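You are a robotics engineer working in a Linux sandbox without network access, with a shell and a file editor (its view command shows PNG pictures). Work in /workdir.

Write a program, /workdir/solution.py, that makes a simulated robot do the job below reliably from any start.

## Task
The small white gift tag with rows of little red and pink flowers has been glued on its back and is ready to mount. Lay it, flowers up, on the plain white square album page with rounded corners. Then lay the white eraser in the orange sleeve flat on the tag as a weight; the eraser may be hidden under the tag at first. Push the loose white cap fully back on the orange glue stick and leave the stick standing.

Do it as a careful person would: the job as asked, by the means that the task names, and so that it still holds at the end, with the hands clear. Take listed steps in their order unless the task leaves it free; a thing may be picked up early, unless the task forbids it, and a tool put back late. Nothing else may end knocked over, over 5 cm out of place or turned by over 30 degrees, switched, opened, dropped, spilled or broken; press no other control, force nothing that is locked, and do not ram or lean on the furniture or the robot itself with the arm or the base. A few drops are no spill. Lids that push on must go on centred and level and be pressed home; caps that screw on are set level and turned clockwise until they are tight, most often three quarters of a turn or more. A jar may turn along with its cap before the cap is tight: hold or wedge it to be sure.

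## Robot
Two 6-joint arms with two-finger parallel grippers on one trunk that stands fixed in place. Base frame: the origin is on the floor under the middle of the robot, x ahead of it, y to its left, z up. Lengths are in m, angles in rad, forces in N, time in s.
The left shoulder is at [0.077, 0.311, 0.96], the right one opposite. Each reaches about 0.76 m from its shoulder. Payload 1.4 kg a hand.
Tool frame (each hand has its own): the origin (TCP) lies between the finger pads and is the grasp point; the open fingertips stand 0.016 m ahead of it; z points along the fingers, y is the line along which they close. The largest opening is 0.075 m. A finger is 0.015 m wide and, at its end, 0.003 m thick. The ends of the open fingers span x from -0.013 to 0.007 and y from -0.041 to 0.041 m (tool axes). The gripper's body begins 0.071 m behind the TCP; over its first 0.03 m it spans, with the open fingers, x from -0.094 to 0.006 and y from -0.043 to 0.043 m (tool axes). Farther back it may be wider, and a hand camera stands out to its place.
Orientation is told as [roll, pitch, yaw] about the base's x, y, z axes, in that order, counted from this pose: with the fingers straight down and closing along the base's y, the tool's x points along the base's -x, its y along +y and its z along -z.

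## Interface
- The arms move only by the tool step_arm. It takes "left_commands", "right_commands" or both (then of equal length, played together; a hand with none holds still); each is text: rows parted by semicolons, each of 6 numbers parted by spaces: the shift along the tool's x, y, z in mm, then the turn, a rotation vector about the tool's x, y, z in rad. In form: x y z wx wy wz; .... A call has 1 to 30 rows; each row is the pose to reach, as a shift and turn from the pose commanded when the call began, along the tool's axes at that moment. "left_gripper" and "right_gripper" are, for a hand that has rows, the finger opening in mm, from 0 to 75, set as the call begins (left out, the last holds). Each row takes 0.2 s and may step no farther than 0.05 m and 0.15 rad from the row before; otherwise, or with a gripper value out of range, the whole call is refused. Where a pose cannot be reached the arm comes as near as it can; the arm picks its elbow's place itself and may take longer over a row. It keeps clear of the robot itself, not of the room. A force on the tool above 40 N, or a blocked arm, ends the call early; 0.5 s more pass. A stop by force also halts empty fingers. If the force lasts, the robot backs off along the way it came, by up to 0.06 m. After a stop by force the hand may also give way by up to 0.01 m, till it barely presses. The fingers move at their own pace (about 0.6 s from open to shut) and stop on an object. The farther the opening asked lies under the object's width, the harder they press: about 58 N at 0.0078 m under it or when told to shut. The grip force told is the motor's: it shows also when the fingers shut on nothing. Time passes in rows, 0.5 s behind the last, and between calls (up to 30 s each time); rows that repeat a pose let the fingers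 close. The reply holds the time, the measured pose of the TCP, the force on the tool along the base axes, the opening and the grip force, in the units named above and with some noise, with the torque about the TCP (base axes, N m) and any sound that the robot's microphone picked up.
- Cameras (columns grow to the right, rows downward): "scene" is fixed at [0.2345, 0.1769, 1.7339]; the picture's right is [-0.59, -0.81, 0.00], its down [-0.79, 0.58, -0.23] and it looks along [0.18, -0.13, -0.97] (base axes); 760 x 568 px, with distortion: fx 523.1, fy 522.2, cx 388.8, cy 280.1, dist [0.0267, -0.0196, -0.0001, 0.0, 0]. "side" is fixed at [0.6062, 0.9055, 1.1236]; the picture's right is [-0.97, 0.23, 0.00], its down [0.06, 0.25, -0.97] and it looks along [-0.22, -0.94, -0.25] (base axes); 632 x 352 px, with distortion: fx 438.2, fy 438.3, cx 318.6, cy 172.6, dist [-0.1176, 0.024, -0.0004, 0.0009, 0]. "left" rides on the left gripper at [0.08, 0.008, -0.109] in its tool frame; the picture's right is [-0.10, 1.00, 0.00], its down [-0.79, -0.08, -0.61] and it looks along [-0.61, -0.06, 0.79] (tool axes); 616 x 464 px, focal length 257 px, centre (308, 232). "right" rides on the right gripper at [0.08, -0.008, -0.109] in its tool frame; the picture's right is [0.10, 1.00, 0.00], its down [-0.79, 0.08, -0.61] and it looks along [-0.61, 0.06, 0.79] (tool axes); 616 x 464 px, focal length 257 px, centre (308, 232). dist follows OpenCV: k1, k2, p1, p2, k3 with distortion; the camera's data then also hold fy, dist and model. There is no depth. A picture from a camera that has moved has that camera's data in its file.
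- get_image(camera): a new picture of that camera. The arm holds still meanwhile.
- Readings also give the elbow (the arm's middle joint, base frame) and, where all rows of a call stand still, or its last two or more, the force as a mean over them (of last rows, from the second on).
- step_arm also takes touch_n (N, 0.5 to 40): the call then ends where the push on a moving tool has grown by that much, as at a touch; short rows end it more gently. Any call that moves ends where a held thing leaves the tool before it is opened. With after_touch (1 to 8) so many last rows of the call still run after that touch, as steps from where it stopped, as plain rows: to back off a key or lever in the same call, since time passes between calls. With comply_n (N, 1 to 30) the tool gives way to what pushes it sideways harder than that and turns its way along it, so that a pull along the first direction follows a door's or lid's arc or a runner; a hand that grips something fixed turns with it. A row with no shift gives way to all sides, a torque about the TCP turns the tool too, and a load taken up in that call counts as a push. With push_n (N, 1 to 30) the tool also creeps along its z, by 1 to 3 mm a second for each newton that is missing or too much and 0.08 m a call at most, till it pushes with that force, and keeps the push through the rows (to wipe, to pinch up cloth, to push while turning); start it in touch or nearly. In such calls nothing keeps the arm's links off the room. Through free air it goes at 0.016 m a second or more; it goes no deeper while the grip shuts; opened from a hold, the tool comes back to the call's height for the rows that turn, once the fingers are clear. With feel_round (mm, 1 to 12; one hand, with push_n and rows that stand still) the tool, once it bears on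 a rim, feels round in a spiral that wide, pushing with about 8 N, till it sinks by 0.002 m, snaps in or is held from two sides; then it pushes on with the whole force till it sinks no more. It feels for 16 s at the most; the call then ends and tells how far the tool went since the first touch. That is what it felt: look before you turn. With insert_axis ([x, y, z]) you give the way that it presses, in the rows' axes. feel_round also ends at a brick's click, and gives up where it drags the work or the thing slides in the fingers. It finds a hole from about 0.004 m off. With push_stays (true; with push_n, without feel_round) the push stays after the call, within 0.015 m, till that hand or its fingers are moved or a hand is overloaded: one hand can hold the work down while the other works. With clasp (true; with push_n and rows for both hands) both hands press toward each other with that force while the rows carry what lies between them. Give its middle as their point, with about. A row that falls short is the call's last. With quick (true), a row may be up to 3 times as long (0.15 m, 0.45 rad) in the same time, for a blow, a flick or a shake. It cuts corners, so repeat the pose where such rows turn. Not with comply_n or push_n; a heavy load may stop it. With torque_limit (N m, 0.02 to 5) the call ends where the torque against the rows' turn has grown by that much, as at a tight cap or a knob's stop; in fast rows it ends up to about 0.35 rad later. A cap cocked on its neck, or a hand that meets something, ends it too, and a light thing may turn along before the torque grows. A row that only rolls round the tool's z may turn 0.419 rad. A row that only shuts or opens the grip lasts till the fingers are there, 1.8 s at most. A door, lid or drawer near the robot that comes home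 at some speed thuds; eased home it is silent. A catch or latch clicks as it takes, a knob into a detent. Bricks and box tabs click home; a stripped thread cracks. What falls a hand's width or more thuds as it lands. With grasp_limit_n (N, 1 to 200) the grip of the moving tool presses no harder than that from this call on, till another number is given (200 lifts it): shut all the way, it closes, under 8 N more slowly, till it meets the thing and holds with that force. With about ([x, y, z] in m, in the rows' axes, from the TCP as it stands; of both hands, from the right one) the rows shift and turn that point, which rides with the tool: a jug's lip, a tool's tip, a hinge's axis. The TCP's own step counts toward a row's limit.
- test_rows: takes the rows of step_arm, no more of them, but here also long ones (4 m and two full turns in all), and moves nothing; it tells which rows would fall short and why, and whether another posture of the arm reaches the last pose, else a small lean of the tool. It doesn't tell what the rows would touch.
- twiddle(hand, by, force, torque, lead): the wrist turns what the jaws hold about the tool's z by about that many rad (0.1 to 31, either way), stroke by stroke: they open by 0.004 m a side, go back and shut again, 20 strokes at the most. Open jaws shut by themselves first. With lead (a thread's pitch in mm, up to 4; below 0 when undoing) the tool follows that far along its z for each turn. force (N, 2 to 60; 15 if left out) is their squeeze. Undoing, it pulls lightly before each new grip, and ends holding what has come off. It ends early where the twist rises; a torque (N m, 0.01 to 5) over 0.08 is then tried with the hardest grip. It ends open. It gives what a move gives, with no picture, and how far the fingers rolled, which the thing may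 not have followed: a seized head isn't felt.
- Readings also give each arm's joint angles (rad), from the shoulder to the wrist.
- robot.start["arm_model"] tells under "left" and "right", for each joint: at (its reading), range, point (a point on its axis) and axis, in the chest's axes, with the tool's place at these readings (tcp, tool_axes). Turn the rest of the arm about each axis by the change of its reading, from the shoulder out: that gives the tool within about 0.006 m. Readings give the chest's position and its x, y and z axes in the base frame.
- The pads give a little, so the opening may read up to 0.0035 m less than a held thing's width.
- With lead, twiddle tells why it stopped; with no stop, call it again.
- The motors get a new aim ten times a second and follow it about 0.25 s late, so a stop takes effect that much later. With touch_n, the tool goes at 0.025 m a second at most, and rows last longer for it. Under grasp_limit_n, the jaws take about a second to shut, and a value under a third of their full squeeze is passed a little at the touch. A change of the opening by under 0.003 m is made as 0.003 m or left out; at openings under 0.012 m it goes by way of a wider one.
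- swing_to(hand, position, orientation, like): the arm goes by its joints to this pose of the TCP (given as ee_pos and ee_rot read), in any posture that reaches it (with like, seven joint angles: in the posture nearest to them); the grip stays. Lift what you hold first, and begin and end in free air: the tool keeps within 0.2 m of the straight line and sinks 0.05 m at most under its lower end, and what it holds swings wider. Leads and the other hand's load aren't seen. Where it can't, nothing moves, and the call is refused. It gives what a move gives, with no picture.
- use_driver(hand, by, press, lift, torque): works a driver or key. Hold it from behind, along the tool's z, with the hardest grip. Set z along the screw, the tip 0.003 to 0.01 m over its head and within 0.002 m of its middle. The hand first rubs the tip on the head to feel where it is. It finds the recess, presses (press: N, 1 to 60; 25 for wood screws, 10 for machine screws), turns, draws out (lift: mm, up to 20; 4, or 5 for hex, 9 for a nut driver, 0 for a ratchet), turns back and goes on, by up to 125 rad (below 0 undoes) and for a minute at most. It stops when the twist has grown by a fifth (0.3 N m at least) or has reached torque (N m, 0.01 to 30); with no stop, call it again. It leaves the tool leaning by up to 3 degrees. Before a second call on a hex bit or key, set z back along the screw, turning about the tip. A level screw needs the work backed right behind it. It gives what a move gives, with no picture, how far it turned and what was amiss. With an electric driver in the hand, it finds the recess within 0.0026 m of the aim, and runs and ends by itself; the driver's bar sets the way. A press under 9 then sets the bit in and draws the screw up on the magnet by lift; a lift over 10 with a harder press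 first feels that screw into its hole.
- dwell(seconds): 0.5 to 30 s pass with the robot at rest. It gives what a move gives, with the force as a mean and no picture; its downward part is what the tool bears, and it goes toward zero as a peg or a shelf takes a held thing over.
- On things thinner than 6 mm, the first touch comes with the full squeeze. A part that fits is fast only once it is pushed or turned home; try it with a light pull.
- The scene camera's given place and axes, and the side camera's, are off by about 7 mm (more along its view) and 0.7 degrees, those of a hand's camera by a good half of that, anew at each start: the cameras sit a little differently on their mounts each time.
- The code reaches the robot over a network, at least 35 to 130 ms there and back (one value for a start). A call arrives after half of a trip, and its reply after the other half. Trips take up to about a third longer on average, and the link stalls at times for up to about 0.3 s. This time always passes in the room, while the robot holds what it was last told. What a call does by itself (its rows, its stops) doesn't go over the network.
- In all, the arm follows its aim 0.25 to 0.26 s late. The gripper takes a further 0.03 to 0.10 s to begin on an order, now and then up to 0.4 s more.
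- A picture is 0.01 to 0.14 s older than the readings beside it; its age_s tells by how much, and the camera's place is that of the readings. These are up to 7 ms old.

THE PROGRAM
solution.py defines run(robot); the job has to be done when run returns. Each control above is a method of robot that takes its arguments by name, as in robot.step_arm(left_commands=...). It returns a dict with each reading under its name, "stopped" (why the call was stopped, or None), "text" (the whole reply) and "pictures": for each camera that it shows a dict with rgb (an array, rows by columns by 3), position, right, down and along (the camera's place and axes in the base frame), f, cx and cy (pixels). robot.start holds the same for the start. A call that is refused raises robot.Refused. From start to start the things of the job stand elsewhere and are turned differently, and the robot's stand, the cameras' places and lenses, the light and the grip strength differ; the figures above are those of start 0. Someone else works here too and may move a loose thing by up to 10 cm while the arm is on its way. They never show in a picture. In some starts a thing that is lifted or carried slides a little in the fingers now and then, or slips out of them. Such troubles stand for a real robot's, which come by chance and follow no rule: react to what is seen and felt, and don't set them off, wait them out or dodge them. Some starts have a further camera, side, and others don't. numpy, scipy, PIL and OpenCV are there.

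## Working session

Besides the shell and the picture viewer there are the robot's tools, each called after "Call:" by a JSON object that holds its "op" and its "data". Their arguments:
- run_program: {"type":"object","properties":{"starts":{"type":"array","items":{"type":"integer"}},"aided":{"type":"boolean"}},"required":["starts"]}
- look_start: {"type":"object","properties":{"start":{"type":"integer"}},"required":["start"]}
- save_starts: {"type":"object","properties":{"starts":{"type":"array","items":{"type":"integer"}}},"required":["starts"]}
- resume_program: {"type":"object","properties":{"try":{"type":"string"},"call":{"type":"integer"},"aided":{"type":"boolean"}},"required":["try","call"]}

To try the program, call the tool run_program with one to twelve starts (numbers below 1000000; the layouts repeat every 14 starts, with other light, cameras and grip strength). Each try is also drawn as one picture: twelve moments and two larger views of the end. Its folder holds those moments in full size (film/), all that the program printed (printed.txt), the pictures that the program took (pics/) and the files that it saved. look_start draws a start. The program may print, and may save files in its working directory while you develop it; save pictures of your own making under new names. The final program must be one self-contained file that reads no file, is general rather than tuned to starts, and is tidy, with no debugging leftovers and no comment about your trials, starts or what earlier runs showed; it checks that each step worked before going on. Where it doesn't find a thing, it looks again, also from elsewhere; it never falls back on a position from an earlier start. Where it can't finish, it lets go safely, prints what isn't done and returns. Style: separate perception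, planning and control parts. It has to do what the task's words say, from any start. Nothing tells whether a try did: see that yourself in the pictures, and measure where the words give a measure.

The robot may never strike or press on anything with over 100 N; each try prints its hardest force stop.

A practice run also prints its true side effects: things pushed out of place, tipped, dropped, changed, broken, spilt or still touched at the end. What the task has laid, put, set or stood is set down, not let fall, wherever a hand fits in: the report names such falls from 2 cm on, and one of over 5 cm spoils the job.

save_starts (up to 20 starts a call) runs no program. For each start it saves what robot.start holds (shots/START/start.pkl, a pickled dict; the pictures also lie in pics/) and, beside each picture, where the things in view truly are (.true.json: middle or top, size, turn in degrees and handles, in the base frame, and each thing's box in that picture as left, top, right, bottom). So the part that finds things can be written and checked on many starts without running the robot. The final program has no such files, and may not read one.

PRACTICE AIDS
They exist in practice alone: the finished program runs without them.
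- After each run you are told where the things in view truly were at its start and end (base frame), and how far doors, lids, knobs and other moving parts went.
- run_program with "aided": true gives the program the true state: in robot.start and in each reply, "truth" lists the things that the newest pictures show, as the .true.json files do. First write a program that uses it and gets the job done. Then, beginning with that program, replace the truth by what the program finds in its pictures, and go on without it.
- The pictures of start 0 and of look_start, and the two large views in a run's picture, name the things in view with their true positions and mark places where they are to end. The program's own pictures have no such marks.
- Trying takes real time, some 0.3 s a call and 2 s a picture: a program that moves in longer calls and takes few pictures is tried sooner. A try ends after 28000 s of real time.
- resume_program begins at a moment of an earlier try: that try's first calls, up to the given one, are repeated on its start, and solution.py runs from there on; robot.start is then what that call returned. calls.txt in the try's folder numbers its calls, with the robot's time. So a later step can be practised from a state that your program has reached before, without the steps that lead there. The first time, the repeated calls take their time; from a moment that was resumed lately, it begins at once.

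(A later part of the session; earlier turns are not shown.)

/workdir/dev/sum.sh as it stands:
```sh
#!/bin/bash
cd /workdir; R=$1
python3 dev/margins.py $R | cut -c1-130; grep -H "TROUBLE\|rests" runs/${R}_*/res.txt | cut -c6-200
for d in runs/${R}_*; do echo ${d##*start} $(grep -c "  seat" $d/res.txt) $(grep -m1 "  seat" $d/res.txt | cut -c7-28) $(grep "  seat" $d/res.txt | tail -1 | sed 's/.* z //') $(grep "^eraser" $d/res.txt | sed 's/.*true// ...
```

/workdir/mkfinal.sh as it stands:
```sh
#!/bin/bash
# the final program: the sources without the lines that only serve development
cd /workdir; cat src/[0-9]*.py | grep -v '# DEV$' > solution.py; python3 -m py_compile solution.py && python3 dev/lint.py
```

Call:
{"op": "run_program", "data": {"starts": [333,334,335,336,337,338,339,340,341,342,343,344], "aided": true}}

```text
start 333: the program ran to its end; ended at 152 s after 128 calls; force stops 0; side effects: none; picture: runs/088_start333/film.png
truly, at the start (base frame, m): floral tag middle [0.499, 0.21, 0.772], turned -90.0 degrees; album page middle [0.523, 0.034, 0.76], turned -85.0 degrees; eraser middle [0.5, 0.21, 0.766], turned -90.0 degrees; glue stick middle [0.622, -0.227, 0.803], turned 18.0 degrees; glue stick cap middle [0.44, -0.2, 0.777], turned -90.0 degrees; glue core middle [0.622, -0.227, 0.823], slid to -0.0 (shut 0.0, open 0.012); glue stick knob middle [0.622, -0.227, 0.764], turned to -0.0 degrees (shut 0.0, open 720.0)
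truly, at the end (base frame, m): floral tag middle [0.525, 0.037, 0.761], turned -87.0 degrees; album page middle [0.523, 0.034, 0.76], turned -85.0 degrees; eraser middle [0.523, 0.035, 0.767], turned -87.0 degrees; glue stick middle [0.622, -0.227, 0.803], turned 17.0 degrees
truly, parts that move: glue core slides from 0 (shut) to 12 (open) mm: -0 at the start, -0 to -0 on the way, 0 at the end; glue stick knob turns from 0 (shut) to 720 (open) degrees: -0 at the start, -0 to 0.1 on the way, 0.1 at the end; clip jaw turns from 0 (shut) to 32 (open) degrees: 2 at the start, 2 to 2 on the way, 2 at the end; tag end turns from 0 (shut) to 80 (open) degrees: 0 at the start, 0 to 0 on the way, 0 at the end; tin lid turns from 0 (shut) to 115 (open) degrees: -0 at the start, -0 to -0 on the way, -0 at the end; booklet cover turns from 0 (shut) to 178 (open) degrees: -0 at the start, -0 to -0 on the way, -0 at the end; tag end turns from 0 (shut) to 80 (open) degrees: -0 at the start, -0 to -0 on the way, -0 at the end; tag end turns from 0 (shut) to 80 (open) degrees: 0 at the start, 0 to 0 on the way, 0 at the end

start 334: the program ran to its end; ended at 126 s after 105 calls; force stops 0; side effects: none; picture: runs/088_start334/film.png
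truly, at the start (base frame, m): floral tag middle [0.549, 0.21, 0.772], turned -90.0 degrees; album page middle [0.674, -0.007, 0.76], turned -150.0 degrees; eraser middle [0.55, 0.21, 0.766], turned -90.0 degrees; glue stick middle [0.543, -0.143, 0.803], turned -72.0 degrees; glue stick cap middle [0.49, -0.2, 0.777], turned -90.0 degrees; glue core middle [0.543, -0.143, 0.823], slid to -0.0 (shut 0.0, open 0.012); glue stick knob middle [0.543, -0.143, 0.764], turned to -0.0 degrees (shut 0.0, open 720.0)
truly, at the end (base frame, m): floral tag middle [0.675, -0.009, 0.761], turned -139.0 degrees; album page middle [0.674, -0.007, 0.76], turned -150.0 degrees; eraser middle [0.669, -0.006, 0.767], turned -125.0 degrees; glue stick middle [0.542, -0.143, 0.803], turned -72.0 degrees
truly, parts that move: glue core slides from 0 (shut) to 12 (open) mm: -0 at the start, -0 to -0 on the way, 0 at the end; glue stick knob turns from 0 (shut) to 720 (open) degrees: -0 at the start, -0 to -0 on the way, 0 at the end; tag end turns from 0 (shut) to 80 (open) degrees: 0 at the start, 0 to 0 on the way, -0 at the end; clip jaw turns from 0 (shut) to 32 (open) degrees: 2 at the start, 2 to 2 on the way, 2 at the end; tin lid turns from 0 (shut) to 115 (open) degrees: -0 at the start, -0 to -0 on the way, -0 at the end; booklet cover turns from 0 (shut) to 178 (open) degrees: -0 at the start, -0 to -0 on the way, -0 at the end; tag end turns from 0 (shut) to 80 (open) degrees: 0 at the start, 0 to 0 on the way, 0 at the end; tag end turns from 0 (shut) to 80 (open) degrees: -0 at the start, -0 to -0 on the way, -0 at the end

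start 335: the program ran to its end; ended at 144 s after 125 calls; force stops 0; side effects: none; picture: runs/088_start335/film.png
truly, at the start (base frame, m): floral tag middle [0.499, 0.21, 0.772], turned -90.0 degrees; album page middle [0.559, 0.062, 0.76], turned -159.0 degrees; eraser middle [0.5, 0.21, 0.766], turned -90.0 degrees; glue stick middle [0.61, -0.207, 0.803], turned -128.0 degrees; glue stick cap middle [0.44, -0.2, 0.777], turned -90.0 degrees; glue core middle [0.61, -0.207, 0.823], slid to -0.0 (shut 0.0, open 0.012); glue stick knob middle [0.61, -0.207, 0.764], turned to -0.0 degrees (shut 0.0, open 720.0)
truly, at the end (base frame, m): floral tag middle [0.56, 0.067, 0.761], turned -70.0 degrees; album page middle [0.559, 0.062, 0.76], turned -159.0 degrees; eraser middle [0.564, 0.061, 0.767], turned -68.0 degrees; glue stick middle [0.61, -0.207, 0.803], turned -128.0 degrees
truly, parts that move: glue core slides from 0 (shut) to 12 (open) mm: -0 at the start, -0 to -0 on the way, -0 at the end; glue stick knob turns from 0 (shut) to 720 (open) degrees: -0 at the start, -0 to -0 on the way, -0 at the end; clip jaw turns from 0 (shut) to 32 (open) degrees: 2 at the start, 2 to 2 on the way, 2 at the end; tag end turns from 0 (shut) to 80 (open) degrees: 0 at the start, 0 to 0 on the way, 0 at the end; tin lid turns from 0 (shut) to 115 (open) degrees: -0 at the start, -0 to -0 on the way, -0 at the end; booklet cover turns from 0 (shut) to 178 (open) degrees: -0 at the start, -0 to -0 on the way, -0 at the end; tag end turns from 0 (shut) to 80 (open) degrees: -0 at the start, -0 to -0 on the way, -0 at the end; tag end turns from 0 (shut) to 80 (open) degrees: 0 at the start, 0 to 0 on the way, 0 at the end

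start 336: the program ran to its end; ended at 126 s after 106 calls; force stops 0; side effects: none; picture: runs/088_start336/film.png
truly, at the start (base frame, m): floral tag middle [0.549, 0.26, 0.772], turned -90.0 degrees; album page middle [0.501, -0.004, 0.76], turned -84.0 degrees; eraser middle [0.55, 0.26, 0.766], turned -90.0 degrees; glue stick middle [0.564, -0.086, 0.803], turned 30.0 degrees; glue stick cap middle [0.49, -0.15, 0.777], turned -90.0 degrees; glue core middle [0.564, -0.086, 0.823], slid to -0.0 (shut 0.0, open 0.012); glue stick knob middle [0.564, -0.086, 0.764], turned to -0.0 degrees (shut 0.0, open 720.0)
truly, at the end (base frame, m): floral tag middle [0.504, -0.003, 0.761], turned -85.0 degrees; album page middle [0.501, -0.004, 0.76], turned -84.0 degrees; eraser middle [0.504, -0.005, 0.767], turned -85.0 degrees; glue stick middle [0.56, -0.087, 0.803], turned 30.0 degrees
truly, parts that move: glue core slides from 0 (shut) to 12 (open) mm: -0 at the start, -0 to -0 on the way, 0 at the end; glue stick knob turns from 0 (shut) to 720 (open) degrees: -0 at the start, -0 to 0.1 on the way, 0.1 at the end; clip jaw turns from 0 (shut) to 32 (open) degrees: 2 at the start, 2 to 2 on the way, 2 at the end; tag end turns from 0 (shut) to 80 (open) degrees: 0 at the start, 0 to 0 on the way, 0 at the end; tin lid turns from 0 (shut) to 115 (open) degrees: -0 at the start, -0 to -0 on the way, -0 at the end; booklet cover turns from 0 (shut) to 178 (open) degrees: -0 at the start, -0 to -0 on the way, -0 at the end; tag end turns from 0 (shut) to 80 (open) degrees: -0 at the start, -0 to -0 on the way, -0 at the end; pliers handle turns from 0 (shut) to 8 (open) degrees: -0 at the start, -0 to -0 on the way, -0 at the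 end

start 337: the program ran to its end; ended at 139 s after 126 calls; force stops 0; side effects: none; picture: runs/088_start337/film.png
truly, at the start (base frame, m): floral tag middle [0.499, 0.26, 0.772], turned -90.0 degrees; album page middle [0.464, -0.014, 0.76], turned -2.0 degrees; eraser middle [0.5, 0.26, 0.766], turned -90.0 degrees; glue stick middle [0.477, -0.237, 0.803], turned -41.0 degrees; glue stick cap middle [0.44, -0.15, 0.777], turned -90.0 degrees; glue core middle [0.477, -0.237, 0.823], slid to -0.0 (shut 0.0, open 0.012); glue stick knob middle [0.477, -0.237, 0.764], turned to -0.0 degrees (shut 0.0, open 720.0)
truly, at the end (base frame, m): floral tag middle [0.466, -0.013, 0.761], turned -93.0 degrees; album page middle [0.464, -0.014, 0.76], turned -2.0 degrees; eraser middle [0.466, -0.019, 0.767], turned -91.0 degrees; glue stick middle [0.474, -0.237, 0.803], turned -41.0 degrees; glue stick cap middle [0.474, -0.237, 0.841], turned -105.0 degrees; glue core middle [0.474, -0.237, 0.823], slid to -0.0 (shut 0.0, open 0.012); glue stick knob middle [0.474, -0.237, 0.764], turned to -0.0 degrees (shut 0.0, open 720.0)
truly, parts that move: glue core slides from 0 (shut) to 12 (open) mm: -0 at the start, -0 to -0 on the way, -0 at the end; glue stick knob turns from 0 (shut) to 720 (open) degrees: -0 at the start, -0 to -0 on the way, -0 at the end; clip jaw turns from 0 (shut) to 32 (open) degrees: 2 at the start, 2 to 2 on the way, 2 at the end; tag end turns from 0 (shut) to 80 (open) degrees: 0 at the start, 0 to 0 on the way, 0 at the end; tin lid turns from 0 (shut) to 115 (open) degrees: -0 at the start, -0 to -0 on the way, -0 at the end; booklet cover turns from 0 (shut) to 178 (open) degrees: -0 at the start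, -0 to -0 on the way, -0 at the end; tag end turns from 0 (shut) to 80 (open) degrees: -0 at the start, -0 to -0 on the way, -0 at the end; tag end turns from 0 (shut) to 80 (open) degrees: 0 at the start, 0 to 0 on the way, 0 at the end

start 338: the program ran to its end; ended at 145 s after 127 calls; force stops 0; side effects: none; picture: runs/088_start338/film.png
truly, at the start (base frame, m): floral tag middle [0.499, 0.26, 0.772], turned -90.0 degrees; album page middle [0.594, 0.105, 0.76], turned 44.0 degrees; eraser middle [0.5, 0.26, 0.766], turned -90.0 degrees; glue stick middle [0.596, -0.162, 0.803], turned -56.0 degrees; glue stick cap middle [0.44, -0.15, 0.777], turned -90.0 degrees; glue core middle [0.596, -0.162, 0.823], slid to -0.0 (shut 0.0, open 0.012); glue stick knob middle [0.596, -0.162, 0.764], turned to -0.0 degrees (shut 0.0, open 720.0)
truly, at the end (base frame, m): floral tag middle [0.597, 0.103, 0.761], turned -136.0 degrees; album page middle [0.594, 0.105, 0.76], turned 44.0 degrees; eraser middle [0.593, 0.102, 0.767], turned -134.0 degrees; glue stick middle [0.596, -0.162, 0.803], turned -55.0 degrees
truly, parts that move: glue core slides from 0 (shut) to 12 (open) mm: -0 at the start, -0 to -0 on the way, 0 at the end; glue stick knob turns from 0 (shut) to 720 (open) degrees: -0 at the start, -0 to -0 on the way, 0 at the end; clip jaw turns from 0 (shut) to 32 (open) degrees: 2 at the start, 2 to 2 on the way, 2 at the end; tag end turns from 0 (shut) to 80 (open) degrees: 0 at the start, 0 to 0 on the way, 0 at the end; tin lid turns from 0 (shut) to 115 (open) degrees: -0 at the start, -0 to -0 on the way, -0 at the end; booklet cover turns from 0 (shut) to 178 (open) degrees: -0 at the start, -0 to -0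 on the way, -0 at the end; tag end turns from 0 (shut) to 80 (open) degrees: -0 at the start, -0 to -0 on the way, -0 at the end; tag end turns from 0 (shut) to 80 (open) degrees: 0 at the start, 0 to 0 on the way, 0 at the end

start 339: the program ran to its end; ended at 124 s after 107 calls; force stops 0; side effects: none; picture: runs/088_start339/film.png
truly, at the start (base frame, m): floral tag middle [0.499, 0.26, 0.772], turned -90.0 degrees; album page middle [0.531, 0.076, 0.76], turned 136.0 degrees; eraser middle [0.5, 0.26, 0.766], turned -90.0 degrees; glue stick middle [0.544, -0.124, 0.803], turned -104.0 degrees; glue stick cap middle [0.44, -0.15, 0.777], turned -90.0 degrees; glue core middle [0.544, -0.124, 0.823], slid to -0.0 (shut 0.0, open 0.012); glue stick knob middle [0.544, -0.124, 0.764], turned to -0.0 degrees (shut 0.0, open 720.0)
truly, at the end (base frame, m): floral tag middle [0.532, 0.076, 0.761], turned -137.0 degrees; album page middle [0.531, 0.076, 0.76], turned 136.0 degrees; eraser middle [0.529, 0.074, 0.767], turned -135.0 degrees; glue stick middle [0.543, -0.124, 0.803], turned -104.0 degrees
truly, parts that move: glue core slides from 0 (shut) to 12 (open) mm: -0 at the start, -0 to -0 on the way, -0 at the end; glue stick knob turns from 0 (shut) to 720 (open) degrees: -0 at the start, -0 to -0 on the way, -0 at the end; clip jaw turns from 0 (shut) to 32 (open) degrees: 2 at the start, 2 to 2 on the way, 2 at the end; tag end turns from 0 (shut) to 80 (open) degrees: 0 at the start, 0 to 0 on the way, 0 at the end; tin lid turns from 0 (shut) to 115 (open) degrees: -0 at the start, -0 to -0 on the way, -0 at the end; booklet cover turns from 0 (shut) to 178 (open) degrees: -0 at the start, -0 to -0 on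 the way, -0 at the end; tag end turns from 0 (shut) to 80 (open) degrees: -0 at the start, -0 to -0 on the way, -0 at the end; tag end turns from 0 (shut) to 80 (open) degrees: 0 at the start, 0 to 0 on the way, 0 at the end

start 340: the program ran to its end; ended at 130 s after 103 calls; force stops 0; side effects: none; picture: runs/088_start340/film.png
truly, at the start (base frame, m): floral tag middle [0.499, 0.21, 0.772], turned -90.0 degrees; album page middle [0.586, -0.077, 0.76], turned -80.0 degrees; eraser middle [0.5, 0.21, 0.766], turned -90.0 degrees; glue stick middle [0.453, -0.326, 0.803], turned -100.0 degrees; glue core middle [0.453, -0.326, 0.823], slid to -0.0 (shut 0.0, open 0.012); glue stick cap middle [0.44, -0.2, 0.777], turned -90.0 degrees; glue stick knob middle [0.453, -0.326, 0.764], turned to -0.0 degrees (shut 0.0, open 720.0); plain gift tag middle [0.683, 0.415, 0.76], turned 121.0 degrees
truly, at the end (base frame, m): floral tag middle [0.586, -0.078, 0.761], turned -148.0 degrees; album page middle [0.586, -0.077, 0.76], turned -80.0 degrees; eraser middle [0.578, -0.075, 0.767], turned -148.0 degrees; glue stick middle [0.451, -0.327, 0.803], turned -99.0 degrees; glue stick cap middle [0.451, -0.327, 0.841], turned -109.0 degrees; glue core middle [0.451, -0.327, 0.823], slid to 0.0 (shut 0.0, open 0.012); glue stick knob middle [0.451, -0.327, 0.764], turned to 0.0 degrees (shut 0.0, open 720.0)
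truly, parts that move: glue core slides from 0 (shut) to 12 (open) mm: -0 at the start, -0 to -0 on the way, 0 at the end; glue stick knob turns from 0 (shut) to 720 (open) degrees: -0 at the start, -0 to -0 on the way, 0 at the end; clip jaw turns from 0 (shut) to 32 (open) degrees: 2 at the start, 2 to 2 on the way, 2 at the end; tag end turns from 0 (shut) to 80 (open) degrees: 0 at the start, 0 to 0 on the way, 0 at the end; tin lid turns from 0 (shut) to 115 (open) degrees: -0 at the start, -0 to -0 on the way, -0 at the end; booklet cover turns from 0 (shut) to 178 (open) degrees: -0 at the start, -0 to -0 on the way, -0 at the end; tag end turns from 0 (shut) to 80 (open) degrees: 0 at the start, 0 to 0 on the way, 0 at the end; tag end turns from 0 (shut) to 80 (open) degrees: -0 at the start, -0 to -0 on the way, -0 at the end

start 341: the program ran to its end; ended at 136 s after 113 calls; force stops 0; side effects: none; picture: runs/088_start341/film.png
truly, at the start (base frame, m): floral tag middle [0.499, 0.21, 0.772], turned -90.0 degrees; album page middle [0.452, 0.008, 0.76], turned 45.0 degrees; eraser middle [0.5, 0.21, 0.766], turned -90.0 degrees; glue stick middle [0.591, -0.196, 0.803], turned 0.0 degrees; glue stick cap middle [0.44, -0.2, 0.777], turned -90.0 degrees; glue core middle [0.591, -0.196, 0.823], slid to -0.0 (shut 0.0, open 0.012); glue stick knob middle [0.591, -0.196, 0.764], turned to -0.0 degrees (shut 0.0, open 720.0)
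truly, at the end (base frame, m): floral tag middle [0.453, 0.007, 0.761], turned -136.0 degrees; album page middle [0.452, 0.008, 0.76], turned 45.0 degrees; eraser middle [0.449, 0.007, 0.767], turned -135.0 degrees; glue stick middle [0.591, -0.196, 0.803], turned 0.0 degrees; glue stick cap middle [0.591, -0.196, 0.841], turned -96.0 degrees
truly, parts that move: glue core slides from 0 (shut) to 12 (open) mm: -0 at the start, -0 to -0 on the way, -0 at the end; glue stick knob turns from 0 (shut) to 720 (open) degrees: -0 at the start, -0 to -0 on the way, -0 at the end; clip jaw turns from 0 (shut) to 32 (open) degrees: 2 at the start, 2 to 2 on the way, 2 at the end; tag end turns from 0 (shut) to 80 (open) degrees: 0 at the start, 0 to 0 on the way, 0 at the end; tin lid turns from 0 (shut) to 115 (open) degrees: -0 at the start, -0 to -0 on the way, -0 at the end; booklet cover turns from 0 (shut) to 178 (open) degrees: -0 at the start, -0 to -0 on the way, -0 at the end; tag end turns from 0 (shut) to 80 (open) degrees: -0 at the start, -0 to -0 on the way, -0 at the end; tag end turns from 0 (shut) to 80 (open) degrees: 0 at the start, 0 to 0 on the way, 0 at the end

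start 342: the program ran to its end; ended at 141 s after 107 calls; force stops 0; side effects: none; picture: runs/088_start342/film.png
truly, at the start (base frame, m): floral tag middle [0.499, 0.26, 0.772], turned -90.0 degrees; album page middle [0.531, -0.038, 0.76], turned 34.0 degrees; eraser middle [0.5, 0.26, 0.766], turned -90.0 degrees; glue stick middle [0.603, -0.134, 0.803], turned 88.0 degrees; glue stick cap middle [0.44, -0.15, 0.777], turned -90.0 degrees; glue core middle [0.603, -0.134, 0.823], slid to -0.0 (shut 0.0, open 0.012); glue stick knob middle [0.603, -0.134, 0.764], turned to -0.0 degrees (shut 0.0, open 720.0)
truly, at the end (base frame, m): floral tag middle [0.534, -0.04, 0.761], turned -145.0 degrees; album page middle [0.531, -0.038, 0.76], turned 34.0 degrees; eraser middle [0.528, -0.04, 0.767], turned -145.0 degrees; glue stick middle [0.602, -0.135, 0.803], turned 88.0 degrees
truly, parts that move: glue core slides from 0 (shut) to 12 (open) mm: -0 at the start, -0 to -0 on the way, -0 at the end; glue stick knob turns from 0 (shut) to 720 (open) degrees: -0 at the start, -0 to -0 on the way, -0 at the end; tag end turns from 0 (shut) to 80 (open) degrees: 0 at the start, 0 to 0 on the way, 0 at the end; clip jaw turns from 0 (shut) to 32 (open) degrees: 2 at the start, 2 to 2 on the way, 2 at the end; tin lid turns from 0 (shut) to 115 (open) degrees: -0 at the start, -0 to -0 on the way, -0 at the end; booklet cover turns from 0 (shut) to 178 (open) degrees: -0 at the start, -0 to -0 on the way, -0 at the end; tag end turns from 0 (shut) to 80 (open) degrees: -0 at the start, -0 to -0 on the way, -0 at the end; tag end turns from 0 (shut) to 80 (open) degrees: 0 at the start, 0 to 0 on the way, 0 at the end

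start 343: the program ran to its end; ended at 135 s after 125 calls; force stops 0; side effects: none; picture: runs/088_start343/film.png
truly, at the start (base frame, m): floral tag middle [0.499, 0.21, 0.772], turned -90.0 degrees; album page middle [0.446, 0.028, 0.76], turned 34.0 degrees; eraser middle [0.5, 0.21, 0.766], turned -90.0 degrees; glue stick middle [0.515, -0.344, 0.803], turned -141.0 degrees; glue stick cap middle [0.44, -0.2, 0.777], turned -90.0 degrees; glue core middle [0.515, -0.344, 0.823], slid to -0.0 (shut 0.0, open 0.012); glue stick knob middle [0.515, -0.344, 0.764], turned to -0.0 degrees (shut 0.0, open 720.0); plain gift tag middle [0.683, 0.415, 0.76], turned 121.0 degrees
truly, at the end (base frame, m): floral tag middle [0.445, 0.026, 0.761], turned -147.0 degrees; album page middle [0.446, 0.028, 0.76], turned 34.0 degrees; eraser middle [0.441, 0.025, 0.767], turned -147.0 degrees; glue stick middle [0.515, -0.344, 0.803], turned -141.0 degrees; glue stick cap middle [0.515, -0.344, 0.841], turned -113.0 degrees; glue stick knob middle [0.515, -0.344, 0.764], turned to 0.0 degrees (shut 0.0, open 720.0)
truly, parts that move: glue core slides from 0 (shut) to 12 (open) mm: -0 at the start, -0 to -0 on the way, 0 at the end; glue stick knob turns from 0 (shut) to 720 (open) degrees: -0 at the start, -0 to -0 on the way, 0 at the end; tag end turns from 0 (shut) to 80 (open) degrees: 0 at the start, 0 to 0 on the way, 0 at the end; clip jaw turns from 0 (shut) to 32 (open) degrees: 2 at the start, 2 to 2 on the way, 2 at the end; tin lid turns from 0 (shut) to 115 (open) degrees: -0 at the start, -0 to -0 on the way, -0 at the end; tag end turns from 0 (shut) to 80 (open) degrees: 0 at the start, 0 to 0 on the way, 0 at the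 end; tag end turns from 0 (shut) to 80 (open) degrees: 0 at the start, 0 to 0 on the way, -0 at the end; booklet cover turns from 0 (shut) to 178 (open) degrees: -0 at the start, -0 to -0 on the way, -0 at the end

start 344: the program ran to its end; ended at 138 s after 115 calls; force stops 0; side effects: none; picture: runs/088_start344/film.png
truly, at the start (base frame, m): floral tag middle [0.549, 0.21, 0.772], turned -90.0 degrees; album page middle [0.571, 0.095, 0.76], turned 118.0 degrees; eraser middle [0.55, 0.21, 0.766], turned -90.0 degrees; glue stick middle [0.464, -0.254, 0.803], turned 128.0 degrees; glue core middle [0.464, -0.254, 0.823], slid to -0.0 (shut 0.0, open 0.012); glue stick cap middle [0.49, -0.2, 0.777], turned -90.0 degrees; glue stick knob middle [0.464, -0.254, 0.764], turned to -0.0 degrees (shut 0.0, open 720.0)
truly, at the end (base frame, m): floral tag middle [0.572, 0.098, 0.761], turned -63.0 degrees; album page middle [0.571, 0.095, 0.76], turned 118.0 degrees; eraser middle [0.573, 0.096, 0.767], turned -63.0 degrees; glue stick middle [0.464, -0.254, 0.803], turned 128.0 degrees; glue stick cap middle [0.464, -0.254, 0.841], turned -121.0 degrees; glue core middle [0.464, -0.254, 0.823], slid to 0.0 (shut 0.0, open 0.012); glue stick knob middle [0.464, -0.254, 0.764], turned to 0.0 degrees (shut 0.0, open 720.0)
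truly, parts that move: glue core slides from 0 (shut) to 12 (open) mm: -0 at the start, -0 to -0 on the way, 0 at the end; glue stick knob turns from 0 (shut) to 720 (open) degrees: -0 at the start, -0 to -0 on the way, 0 at the end; tag end turns from 0 (shut) to 80 (open) degrees: 0 at the start, 0 to 0 on the way, 0 at the end; clip jaw turns from 0 (shut) to 32 (open) degrees: 2 at the start, 2 to 2 on the way, 2 at the end; tin lid turns from 0 (shut) to 115 (open) degrees: -0 at the start, -0 to -0 on the way, -0 at the end; tag end turns from 0 (shut) to 80 (open) degrees: 0 at the start, 0 to 0 on the way, 0 at the end; booklet cover turns from 0 (shut) to 178 (open) degrees: -0 at the start, -0 to -0 on the way, -0 at the end; tag end turns from 0 (shut) to 80 (open) degrees: -0 at the start, -0 to -0 on the way, -0 at the end
```

```bash
cd /workdir && dev/sum.sh 088; grep -H "tag on page" runs/088_start340/res.txt; grep "plan" runs/088_start340/dev.txt | head -5
```

```text
capped-open 12 median 0.28 max 0.36 low 0.22:088_335 0.23:088_342 0.26:088_341 0.28:088_333 0.28:088_336 0.28:088_337 0.28:088_338
confirm 6 median 0.82 max 0.84 low 0.72:088_336/21 0.77:088_342/21 0.79:088_344/21 0.82:088_338/23 0.83:088_335/16 0.84:088_335/14
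fit album page 72 median 0.97 max 0.99 low 0.83:088_335/16 0.84:088_335/14 0.85:088_335/15 0.9:088_340/7 0.92:088_335/8 0.92:088_3
fit cap 36 median 0.9 max 0.94 low 0.55:088_338/23 0.56:088_342/21 0.6:088_336/21 0.64:088_344/21 0.71:088_333/23 0.73:088_341/21 
fit capped glue stick 12 median 0.79 max 0.82 low 0.69:088_335/33 0.71:088_336/31 0.74:088_342/31 0.76:088_333/35 0.78:088_343/36 
fit eraser 56 median 0.83 max 0.98 low 0.69:088_334/12 0.71:088_340/12 0.73:088_343/11 0.75:088_334/11 0.77:088_333/12 0.77:088_34
fit floral tag 36 median 0.94 max 0.96 low 0.89:088_341/2 0.91:088_336/2 0.91:088_342/2 0.91:088_344/2 0.92:088_333/2 0.92:088_335
fit glue stick 62 median 0.69 max 0.83 low 0.49:088_335/25 0.53:088_338/27 0.55:088_333/28 0.57:088_338/28 0.57:088_342/24 0.58:08
flowers long 24 median 64 max 65 low 63:088_334 63:088_334 63:088_336 63:088_337 63:088_337 64:088_333 64:088_333
flowers short 24 median 45 max 46 low 44:088_334 44:088_336 45:088_333 45:088_334 45:088_335 45:088_335 45:088_336
neck 60 median 0.73 max 0.81 low 0.63:088_338 0.63:088_338 0.64:088_338 0.64:088_339 0.64:088_339 0.65:088_338 0.66:088_335
ridge 12 median 2.17 max 2.27 low 2.03:088_341 2.12:088_342 2.13:088_335 2.14:088_334 2.15:088_344 2.16:088_338 2.17:088_337
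088_start333/res.txt:TROUBLE the eraser has moved tag[525,37,761]-87/0 page[523,34,760]-85/0 eraser[460,277,766]-88/0 stick[622,-227,803]18/0 cap[440,-200,777]-90/0
088_start333/res.txt:  rests
088_start337/res.txt:TROUBLE the eraser has moved tag[466,-13,761]-93/0 page[464,-14,760]-2/0 eraser[539,176,766]-80/0 stick[477,-237,803]-41/0 cap[440,-150,777]-90/0
088_start338/res.txt:TROUBLE the eraser has moved tag[597,103,761]-136/0 page[594,105,760]44/0 eraser[509,322,766]-95/0 stick[596,-162,803]-56/0 cap[440,-150,777]-90/0
088_start338/res.txt:  rests
088_start343/res.txt:TROUBLE the eraser has moved tag[445,26,761]-147/0 page[446,28,760]34/0 eraser[439,191,766]-92/0 stick[515,-344,803]-141/0 cap[440,-200,777]-90/0
333 5 [-0.18 0.28 2.9 ] t 15.2 snap ((0.841, 2), 2) ', array([-2., -2., 6.]), -87.0, -87.0)
334 5 [-0.67 -0.11 5.4 ] t 13.6 snap ((0.841, 0), 0) ', array([-6., 3., 6.]), -125.0, -139.
335 5 [0.41 0.27 0.43] tilt 16.2 snap ((0.841, 1), 1) ', array([ 4., -6., 6.]), -68.0, -70.0)
336 5 [-0.52 0.29 2. ] t 12.9 snap ((0.841, 1), 0) ', array([ 0., -2., 6.]), -85.0, -85.0)
337 5 [-0.99 -0.04 4.76] t 13.0 snap ((0.841, 0), 0) ', array([ 0., -6., 6.]), -91.0, -93.0)
338 5 [-0.22 0.05 3.12] t 15.4 snap ((0.841, 1), 1) ', array([-4., -1., 6.]), -134.0, -136.
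339 5 [0.45 0.09 1.32] tilt 14.6 snap ((0.841, 0), 0) ', array([-3., -2., 6.]), -135.0, -137.
340 5 [-0.76 -0.64 3.25] t 13.3 snap ((0.841, 1), 1) ', array([-8., 3., 6.]), -148.0, -148.
341 5 [ 1.93 0.1 -0.25] t 15.3 snap ((0.841, 3), 3) ', array([-4., 0., 6.]), -135.0, -136.
342 5 [-0.38 0.02 0.8 ] t 14.9 snap ((0.841, 2), 2) ', array([-6., 0., 6.]), -145.0, -145.
343 5 [ 0.16 -0.01 1.52] t 13.3 snap ((0.841, 1), 1) ', array([-4., -1., 6.]), -147.0, -147.
344 5 [-0.59 -0.09 7. ] t 11.2 snap ((0.841, 2), 2) ', array([ 1., -2., 6.]), -63.0, -63.0)
runs/088_start340/res.txt:tag on page [-1.89 -2.28] 22 ('true', array([ 0., -1.,  1.]), -148.0, -80.0)
  plan take the tag score 1.00 [(0, 31)]
  plan take the tag score 1.00 [(0, 31)]
  plan lay the tag score 0.63 [(300, 31)]
  plan lay the tag score 0.63 [(300, 31)]
  plan move the eraser score 0.72 [(-1, 42), (-58, 42)]
```

```bash
cd /workdir && ./mkfinal.sh && sed -n 1,345p solution.py
```

```text
1866 lines; longer than 100: []
used once: []
undefined: []
unused in outline {'eye'}
unused in outline {'eye'}
unused in back_off {'start_over'}
"""Mount the floral tag on the album page, weigh it down with the eraser and cap the glue stick.

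Parts: geometry, perception (pictures to poses), planning (poses to hand poses), control (hand
poses to motion) and the job's steps. Poses are 4 x 4 matrices in the base frame; lengths are in m.
"""
from contextlib import suppress
from copy import copy
from functools import cached_property
from itertools import combinations, compress, product

import cv2
import numpy as np
from scipy import ndimage
from scipy.spatial.transform import Rotation

# ======================================================================================
# Geometry
# ======================================================================================

MM = 0.001
DEG = np.pi / 180
UP = np.array([0.0, 0.0, 1.0])
FINGERS_DOWN = np.diag([-1.0, 1.0, -1.0])


def unit(vector):
    vector = np.asarray(vector, float)
    return vector / np.maximum(np.linalg.norm(vector, axis=-1, keepdims=True), 1e-12)


def turn(rotation_vector):
    """The rotation matrix of a rotation vector; turn_of goes the other way."""
    return cv2.Rodrigues(np.array(rotation_vector, float))[0]


def turn_of(rotation):
    return Rotation.from_matrix(rotation).as_rotvec()


def make_pose(position=(0, 0, 0), rotation=np.eye(3)):
    pose = np.eye(4)
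    pose[:3, :3], pose[:3, 3] = rotation, position
    return pose


def inverse(pose):
    return make_pose(-pose[:3, :3].T @ pose[:3, 3], pose[:3, :3].T)


def apply(pose, points):
    return np.asarray(points, float) @ pose[:3, :3].T + pose[:3, 3]


def shifted(pose, shift):
    return make_pose(pose[:3, 3] + shift, pose[:3, :3])


def nudged(pose, step):
    """The pose shifted by step[:3] and turned about its own origin by step[3:]."""
    return make_pose(pose[:3, 3] + step[:3], turn(step[3:]) @ pose[:3, :3])


def step_between(start, end):
    """The step that nudges one pose to the other."""
    return np.r_[end[:3, 3] - start[:3, 3], turn_of(end[:3, :3] @ start[:3, :3].T)]


def between(start, end, count):
    """Evenly spaced poses after the start, up to and with the end."""
    return [nudged(start, step_between(start, end) * (k + 1) / count) for k in range(count)]


def steps_needed(start, end, longest_shift, longest_turn):
    shift, rotation = np.linalg.norm(step_between(start, end).reshape(2, 3), axis=1)
    return int(max(shift / longest_shift, rotation / longest_turn)) + 1


def axes_from(z_axis, y_hint):
    z = unit(z_axis)
    y = unit(y_hint - z * np.dot(y_hint, z))
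    return np.column_stack([np.cross(y, z), y, z])


def heading(angle):
    """The level unit vector at this angle from the x axis; bearing goes the other way."""
    return np.array([np.cos(angle), np.sin(angle), 0.0])


def bearing(vector):
    return np.arctan2(vector[1], vector[0])


def wrapped(angle, period=2 * np.pi):
    return (angle + period / 2) % period - period / 2


def flat_pose(position, yaw=0.0):
    return make_pose(position, turn(UP * yaw))


def yaw_of(pose):
    return bearing(pose[:3, 0])


def level_distance(first, second):
    return np.hypot(*(np.asarray(first)[:2] - np.asarray(second)[:2]))


class Trouble(Exception):
    """A step could not be carried out as planned."""


class Impasse(Trouble):
    """A trouble that no further try would mend."""


# ======================================================================================
# Perception: cameras and outline fitting
# ======================================================================================

FAINT_EDGE, FIRM_EDGE = 2.0, 5.0    # grey levels per pixel


class View:
    """A picture together with its camera, whose tilt and height are in some doubt."""

    def __init__(self, picture, pose=None, lean_doubt=0.7 * DEG, rise_doubt=12 * MM):
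        self.rgb = picture["rgb"].astype(np.float32)
        self.lean_doubt, self.rise_doubt = lean_doubt, rise_doubt
        self.pose = camera_pose(picture) if pose is None else pose
        self.focal = np.array([picture["f"], picture.get("fy", picture["f"])], float)
        self.centre = np.array([picture["cx"], picture["cy"]], float) - 0.5
        self.distortion = np.array(picture.get("dist", np.zeros(5)), float)
        self.hidden = np.zeros(self.rgb.shape[:2], bool)
        self._tones, self._slopes = {}, {}

    @cached_property
    def smooth(self):
        return cv2.GaussianBlur(self.rgb, (0, 0), 0.6)

    @cached_property
    def patches(self):
        return Patches(self)

    def project(self, points):
        local = apply(inverse(self.pose), points)
        x, y = (local[..., i] / np.maximum(local[..., 2], 0.005) for i in (0, 1))
        k1, k2, p1, p2, k3 = self.distortion
        r2 = np.minimum(x * x + y * y, 1.5)
        radial = 1 + r2 * (k1 + r2 * (k2 + r2 * k3))
        bent = np.stack([x * radial + 2 * p1 * x * y + p2 * (r2 + 2 * x * x),
                         y * radial + p1 * (r2 + 2 * y * y) + 2 * p2 * x * y], -1)
        return bent * self.focal + self.centre

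    def on_level(self, pixels, height):
        """The points at this height that the pixels show."""
        plain = (np.asarray(pixels, float).reshape(-1, 1, 2) - self.centre) / self.focal
        plain = cv2.undistortPoints(plain, np.eye(3), self.distortion)[:, 0]
        rays = np.c_[plain, np.ones(len(plain))] @ self.pose[:3, :3].T
        eye = self.pose[:3, 3]
        return eye + rays * ((height - eye[2]) / np.minimum(rays[:, 2:], -1e-3))

    def shows(self, pixels, border=3):
        rows, columns = self.hidden.shape
        u, v = np.round(pixels[..., 0]).astype(int), np.round(pixels[..., 1]).astype(int)
        inside = (u >= border) & (u < columns - border) & (v >= border) & (v < rows - border)
        return inside & ~self.hidden[v.clip(0, rows - 1), u.clip(0, columns - 1)]

    def hide(self, points, margin=3):
        """Marks the convex hull of the points as covered by something else."""
        mask = np.zeros(self.hidden.shape, np.uint8)
        hull = cv2.convexHull(self.project(points).clip(-4000, 4000).round().astype(np.int32))
        cv2.fillConvexPoly(mask, hull, 1)
        self.hidden |= cv2.dilate(mask, np.ones((2 * margin + 1,) * 2, np.uint8)) > 0

    def tone(self, name):
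        """The picture as channels in which the inside of an outline stands out."""
        if name not in self._tones:
            red, green, blue = cv2.split(self.rgb)
            grey = (red + green + blue) / 3
            self._tones[name] = {"light": lambda: grey[..., None],
                                 "dark": lambda: -grey[..., None],
                                 "red": lambda: red[..., None],
                                 "not blue": lambda: -blue[..., None],
                                 "orange": lambda: (0.6 * red + 0.4 * green - blue)[..., None],
                                 "any": lambda: self.rgb / np.sqrt(3)}[name]()
        return self._tones[name]

    def slopes(self, name):
        """How a tone changes from column to column and from row to row."""
        if name not in self._slopes:
            blurred = ndimage.gaussian_filter(self.tone(name), (1.5, 1.5, 0))
            self._slopes[name] = np.gradient(blurred, axis=(1, 0))
        return self._slopes[name]

    def colours(self, points):
        """The colours at those of the points that the picture shows."""
        pixels = self.project(points)
        return sample(self.smooth, pixels[self.shows(pixels)])


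def camera_pose(picture):
    return make_pose(picture["position"], axes_from(picture["along"], np.array(picture["down"])))


def sample(image, pixels):
    """Interpolated values of an image (rows, columns, channels) at an array of pixels."""
    where = [pixels[..., 1], pixels[..., 0]]
    return np.stack([ndimage.map_coordinates(image[..., c], where, order=1, mode="nearest")
                     for c in range(image.shape[2])], -1)


class Outline:
    """Points on a thing's visible edges, in its own frame, with the edges' directions."""

    def __init__(self):
        self.points, self.tangents, self.outwards = (np.zeros((0, 3)) for _ in range(3))
        self.tones = np.zeros(0, "U8")

    def add(self, points, tangents, outwards, tone):
        self.points = np.vstack([self.points, points])
        self.tangents = np.vstack([self.tangents, np.broadcast_to(unit(tangents), points.shape)])
        self.outwards = np.vstack([self.outwards, np.broadcast_to(unit(outwards), points.shape)])
        self.tones = np.r_[self.tones, [tone] * len(points)]
        return self

    def line(self, start, end, outward, count, tone):
        start, end = np.array(start, float), np.array(end, float)
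        shares = (np.arange(count)[:, None] + 1) / (count + 1)
        return self.add(start + shares * (end - start), end - start, outward, tone)

    def arc(self, radius, height, angles, outward, tone):
        """A part of a circle round the z axis; outward None means away from the axis."""
        spokes = np.c_[np.cos(angles), np.sin(angles), np.zeros(len(angles))]
        return self.add(radius * spokes + height * UP, np.cross(UP, spokes),
                        spokes if outward is None else outward, tone)

    def seen(self, view, pose):
        """Places in the base frame, pixels and outward normals in the picture."""
        places = apply(pose, self.points)
        pixels = view.project(places)
        along = unit(view.project(apply(pose, self.points + 1e-4 * self.tangents)) - pixels)
        out = view.project(apply(pose, self.points + 1e-4 * self.outwards)) - pixels
        normals = along[:, ::-1] * [1, -1]
        return places, pixels, normals * np.where((normals * out).sum(1) < 0, -1, 1)[:, None]


def find_edges(view, pixels, normals, tones, reach):
    """Offset along each normal to the strongest edge within reach, and that edge's strength."""
    steps = np.arange(-reach - 2.5, reach + 2.6, 0.5)
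    offsets, strengths = np.zeros(len(pixels)), np.zeros(len(pixels))
    for tone in set(tones):
        chosen = tones == tone
        normal = normals[chosen][:, None, None]
        across = np.array([-1.0, 0.0, 1.0])[None, None, :, None] * normal[..., ::-1] * [1, -1]
        grid = pixels[chosen][:, None, None] + steps[None, :, None, None] * normal + across
        profile = sample(view.tone(tone), grid).mean(2)
        slope = -2 * ndimage.gaussian_filter1d(profile, 1.4, axis=1, order=1)
        slope = np.linalg.norm(slope, axis=2) if tone == "any" else slope[..., 0]
        peaks = (slope >= np.roll(slope, 1, 1)) & (slope >= np.roll(slope, -1, 1))
        favoured = peaks * np.sqrt(np.maximum(slope, 0)) * np.exp(-0.5 * (steps / reach) ** 2)
        best = favoured[:, 5:-5].argmax(1) + 5
        rows = np.arange(len(best))
        before, peak, after = (slope[rows, best + k] for k in (-1, 0, 1))
        vertex = (before - after) / np.minimum(before - 2 * peak + after, -1e-6)
        offsets[chosen] = steps[best] + 0.25 * vertex.clip(-1, 1)
        strengths[chosen] = peak * peaks[rows, best]
    return offsets, strengths


class Sighting:
    """A fitted pose. Support is the share of the visible outline that lies on edges, and
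    quality the same with each point counted by how well it does."""

    def __init__(self, pose, support, quality, visible):
        self.pose, self.support, self.quality, self.visible = pose, support, quality, visible
        self.position = pose[:3, 3]


def fit_outline(view, shape, guess, doubt, reaches=(6, 4, 3, 2, 2, 2), prior=None, axes=np.eye(3)):
    """Moves the shape from the guess onto the picture's edges, sought within ever fewer pixels.

    doubt holds the standard deviations of the prior pose along the axes: three shifts, three turns.
    """
    pose = guess
    prior = guess if prior is None else prior
    both = np.kron(np.eye(2), axes)
    stiffness = both @ np.diag(1 / np.square(doubt)) @ both.T
    for reach in reaches:
        outline = shape.outline(apply(inverse(pose), view.pose[:3, 3]))
        places, pixels, normals = outline.seen(view, pose)
        visible = view.shows(pixels)
        offsets, strengths = find_edges(view, pixels, normals, outline.tones, reach)
        edges = pixels + offsets[:, None] * normals
        trust = visible * np.clip(strengths / FIRM_EDGE, 0, 1) ** 2
        scatter = 0.3 if reach <= 2 else reach / 4
        for _ in range(3):
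            places = apply(pose, outline.points)
            pixels = view.project(places)
            misses = ((edges - pixels) * normals).sum(1)
            pull = np.stack([((view.project(places + 1e-5 * axis) - pixels) * normals).sum(1)
                             for axis in np.eye(3)], 1) / 1e-5
            jacobian = np.c_[pull, np.cross(places - pose[:3, 3], pull)]
            weights = trust / (1 + (misses / (1.5 * scatter)) ** 2) / scatter ** 2
            hessian = jacobian.T @ (jacobian * weights[:, None]) + stiffness
            force = jacobian.T @ (weights * misses) + stiffness @ step_between(pose, prior)
            pose = nudged(pose, np.linalg.solve(hessian, force))
    shares = (visible & (strengths > FAINT_EDGE)) / max(visible.sum(), 1)
    support, quality = shares @ (np.abs(misses) < 0.8), shares @ (1 / (1 + (misses / 0.4) ** 2))
    return Sighting(pose, support, quality, visible.mean())


def search_outline(view, shape, guess, radius, count=3):
    """The guess moved across the line of sight to the best matches within radius pixels."""
    outline = shape.outline(apply(inverse(guess), view.pose[:3, 3]))
    _, pixels, normals = outline.seen(view, guess)
    size = 2 * radius + 1
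    score, seen = np.zeros((size, size), np.float32), np.zeros((size, size), np.float32)
    pad = radius + size
    shown = np.pad(~view.hidden, pad).astype(np.float32)
    for tone in set(outline.tones):
        slopes = [np.pad(slope, ((pad, pad), (pad, pad), (0, 0))) for slope in view.slopes(tone)]
        chosen = outline.tones == tone
        for (u, v), normal in zip(np.round(pixels[chosen]).astype(int) + size, normals[chosen]):
            if not (0 <= u <= shown.shape[1] - size and 0 <= v <= shown.shape[0] - size):
                continue
            window = np.s_[v:v + size, u:u + size]
            across, down = slopes[0][window], slopes[1][window]
            rise = -(across * normal[0] + down * normal[1])
            rise = np.linalg.norm(rise, axis=2) if tone == "any" else rise[..., 0]
            total = np.sqrt((across ** 2 + down ** 2).sum(2))
            score += shown[window] * rise * np.abs(rise) / (total ** 2 + FAINT_EDGE ** 2)
            seen += shown[window]
    score /= np.maximum(seen, 0.7 * len(pixels))
    depth = apply(inverse(view.pose), guess[:3, 3])[2]
    matches = []
    for _ in range(count):
        v, u = np.unravel_index(score.argmax(), score.shape)
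        slide = view.pose[:3, :2] @ (np.array([u - radius, v - radius]) / view.focal * depth)
        matches.append(shifted(guess, slide))
        cv2.circle(score, (int(u), int(v)), 6, -1.0, -1)
    return matches


# ======================================================================================
```

```bash
cd /workdir && grep -n -i "DEV\|start [0-9]\|trial\|earlier\|open(\|truth\|pickle\|say(\|res(\|print(" solution.py; cat src/40_kinematics.py
```

```text
283:    doubt holds the standard deviations of the prior pose along the axes: three shifts, three turns.
1428:        print(f"Not done: {self.aim}, because {reason}.")
1853:        print(f"Not done: taking the {arm.side} hand clear.")
1863:        print(f"Not done: {EraserStep.aim}, because the tag is not on the page.")

# ======================================================================================
# Planning: the arm's kinematics and their calibration
# ======================================================================================

class Kinematics:
    """Forward and inverse kinematics of one arm over its six moving joints."""

    def __init__(self, start, side):
        model = start["arm_model"][side]
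        limits = np.array(model["range"])
        self.moving = limits[:, 1] > limits[:, 0]
        self.low, self.high = limits[self.moving].T
        self.rest = np.array(model["at"])[self.moving]
        chest = make_pose(start["chest position"], np.array(start["chest axes"]).T)
        self.points = apply(chest, np.array(model["point"])[self.moving])
        self.axes = unit(np.array(model["axis"])[self.moving] @ chest[:3, :3].T)
        tool_axes = Rotation.from_matrix(np.array(model["tool_axes"]).T).as_matrix()
        self.tool = chest @ make_pose(model["tcp"], tool_axes)
        self.base = self.points[0]

    def chain(self, joints):
        """The tool's pose, and a point and the axis of each joint."""
        motion, points, axes = np.eye(4), [], []
        for point, axis, angle in zip(self.points, self.axes, joints - self.rest):
            points.append(apply(motion, point))
            axes.append(motion[:3, :3] @ axis)
            rotation = turn(axis * angle)
            motion = motion @ make_pose(point - rotation @ point, rotation)
        return motion @ self.tool, np.array(points), np.array(axes)

    def forward(self, joints):
        return self.chain(joints)[0]

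    def jacobian(self, joints, point=(0, 0, 0)):
        """The tool's pose, and how the joints shift and turn a point that rides with it."""
        tool, points, axes = self.chain(joints)
        return tool, np.c_[np.cross(axes, apply(tool, point) - points), axes].T

    def solve(self, goal, near):
        """The joint angles near the given ones that come closest to the goal, and their miss."""
        joints, weights = np.array(near, float), np.array([1, 1, 1, 0.3, 0.3, 0.3])
        for _ in range(40):
            tool, jacobian = self.jacobian(joints)
            miss, jacobian = step_between(tool, goal) * weights, jacobian * weights[:, None]
            step = np.linalg.solve(jacobian.T @ jacobian + 1e-4 * np.eye(6), jacobian.T @ miss)
            step *= min(1.0, 0.4 / max(np.abs(step).max(), 1e-9))
            moved = np.clip(joints + step, self.low, self.high)
            if np.abs(moved - joints).max() < 2e-5:
                break
            joints = moved
        return joints, np.linalg.norm(miss)

    def margin(self, joints):
        """How far the joints are from their limits and the elbow from being stretched out."""
        return min((joints - self.low).min(), (self.high - joints).min(), (joints[2] - 0.45) / 2)

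    def posture(self, goal):
        """The usual posture for a pose and its margin, which is negative out of reach."""
        swivel = bearing(goal[:3, 3] - self.base) * self.axes[0, 2]
        seed = np.array([swivel, 0.6, 1.5, 0.4, np.pi / 2, 0])
        tool, _, axes = self.chain(seed)
        seed[5] = np.clip(step_between(tool, goal)[3:] @ axes[5], -1.9, 1.9)
        joints, miss = self.solve(goal, seed)
        return joints, self.margin(joints) if miss < 0.5 * MM else -miss

    def corrected(self, offsets, shift):
        """The same arm with these offsets added to its joints' readings, and shifted as a whole."""
        other = copy(self)
        other.rest = self.rest - offsets
        other.points, other.tool = self.points + shift, shifted(self.tool, shift)
        return other


class Calibration:
    """A Kalman filter for an arm's reading errors: an offset for each joint, and a shift.

    The offsets are large at the wrist only, and in the start posture the tool is nearly in place.
    """

    DOUBT = np.r_[np.array([0.4, 0.4, 0.4, 3, 3, 3]) * DEG, 20 * MM, 20 * MM, 20 * MM]
    DRIFT = np.r_[np.array([0.05, 0.1, 0.1, 0.3, 0.3, 0.3]) * DEG, 0, 0, 1 * MM]

    def __init__(self, motors):
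        self.motors = self.kinematics = motors
        self.errors, self.covariance = np.zeros(9), np.diag(self.DOUBT ** 2)
        self.update(self.sensitivity(motors.rest)[:3], np.zeros(3), np.full(3, 2 * MM))

    def sensitivity(self, joints, point=(0, 0, 0)):
        """How the errors shift and turn a point that rides with the tool."""
        return np.c_[self.kinematics.jacobian(joints, point)[1], np.eye(6, 3)]

    def update(self, rows, misses, noise):
        spread = self.covariance @ rows.T
        gain = spread @ np.linalg.inv(rows @ spread + np.diag(noise ** 2))
        self.errors += gain @ misses
        self.covariance += np.diag(self.DRIFT ** 2) - gain @ spread.T
        self.kinematics = self.motors.corrected(self.errors[:6], self.errors[6:])

    def level_by(self, joints, seen, height, tilt_too):
        """Learns from a thing that stands upright at this height, and gives its pose anew."""
        relative = inverse(self.kinematics.forward(joints)) @ seen
        misses = np.r_[height - seen[2, 3], np.cross(seen[:3, 2], UP)[:2]]
        noise = np.r_[0.1 * MM, [0.25 * DEG if tilt_too else 90 * DEG] * 2]
        self.update(self.sensitivity(joints, relative[:3, 3])[2:5], misses, noise)
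        say("    level miss %.1f" % (misses[0] / MM), misses[1:] / DEG, "errors", (self.errors / np.repeat([DEG, MM], [6, 3])).round(1))  # DEV
        return self.kinematics.forward(joints) @ relative

    def doubts(self, joints):
        """How far the tool's tilt and its height may be off."""
        rows = self.sensitivity(joints)
        spread = np.sqrt(np.diag(rows @ self.covariance @ rows.T))
        return spread[3:5].max() + 0.6 * DEG, spread[2] + 1.5 * MM
```

```bash
cd /workdir && cp solution.py final_c.py && ls runs | grep -E "start1(2[4-9]|[3-9][0-9])$"
```

```text
(no output)
```

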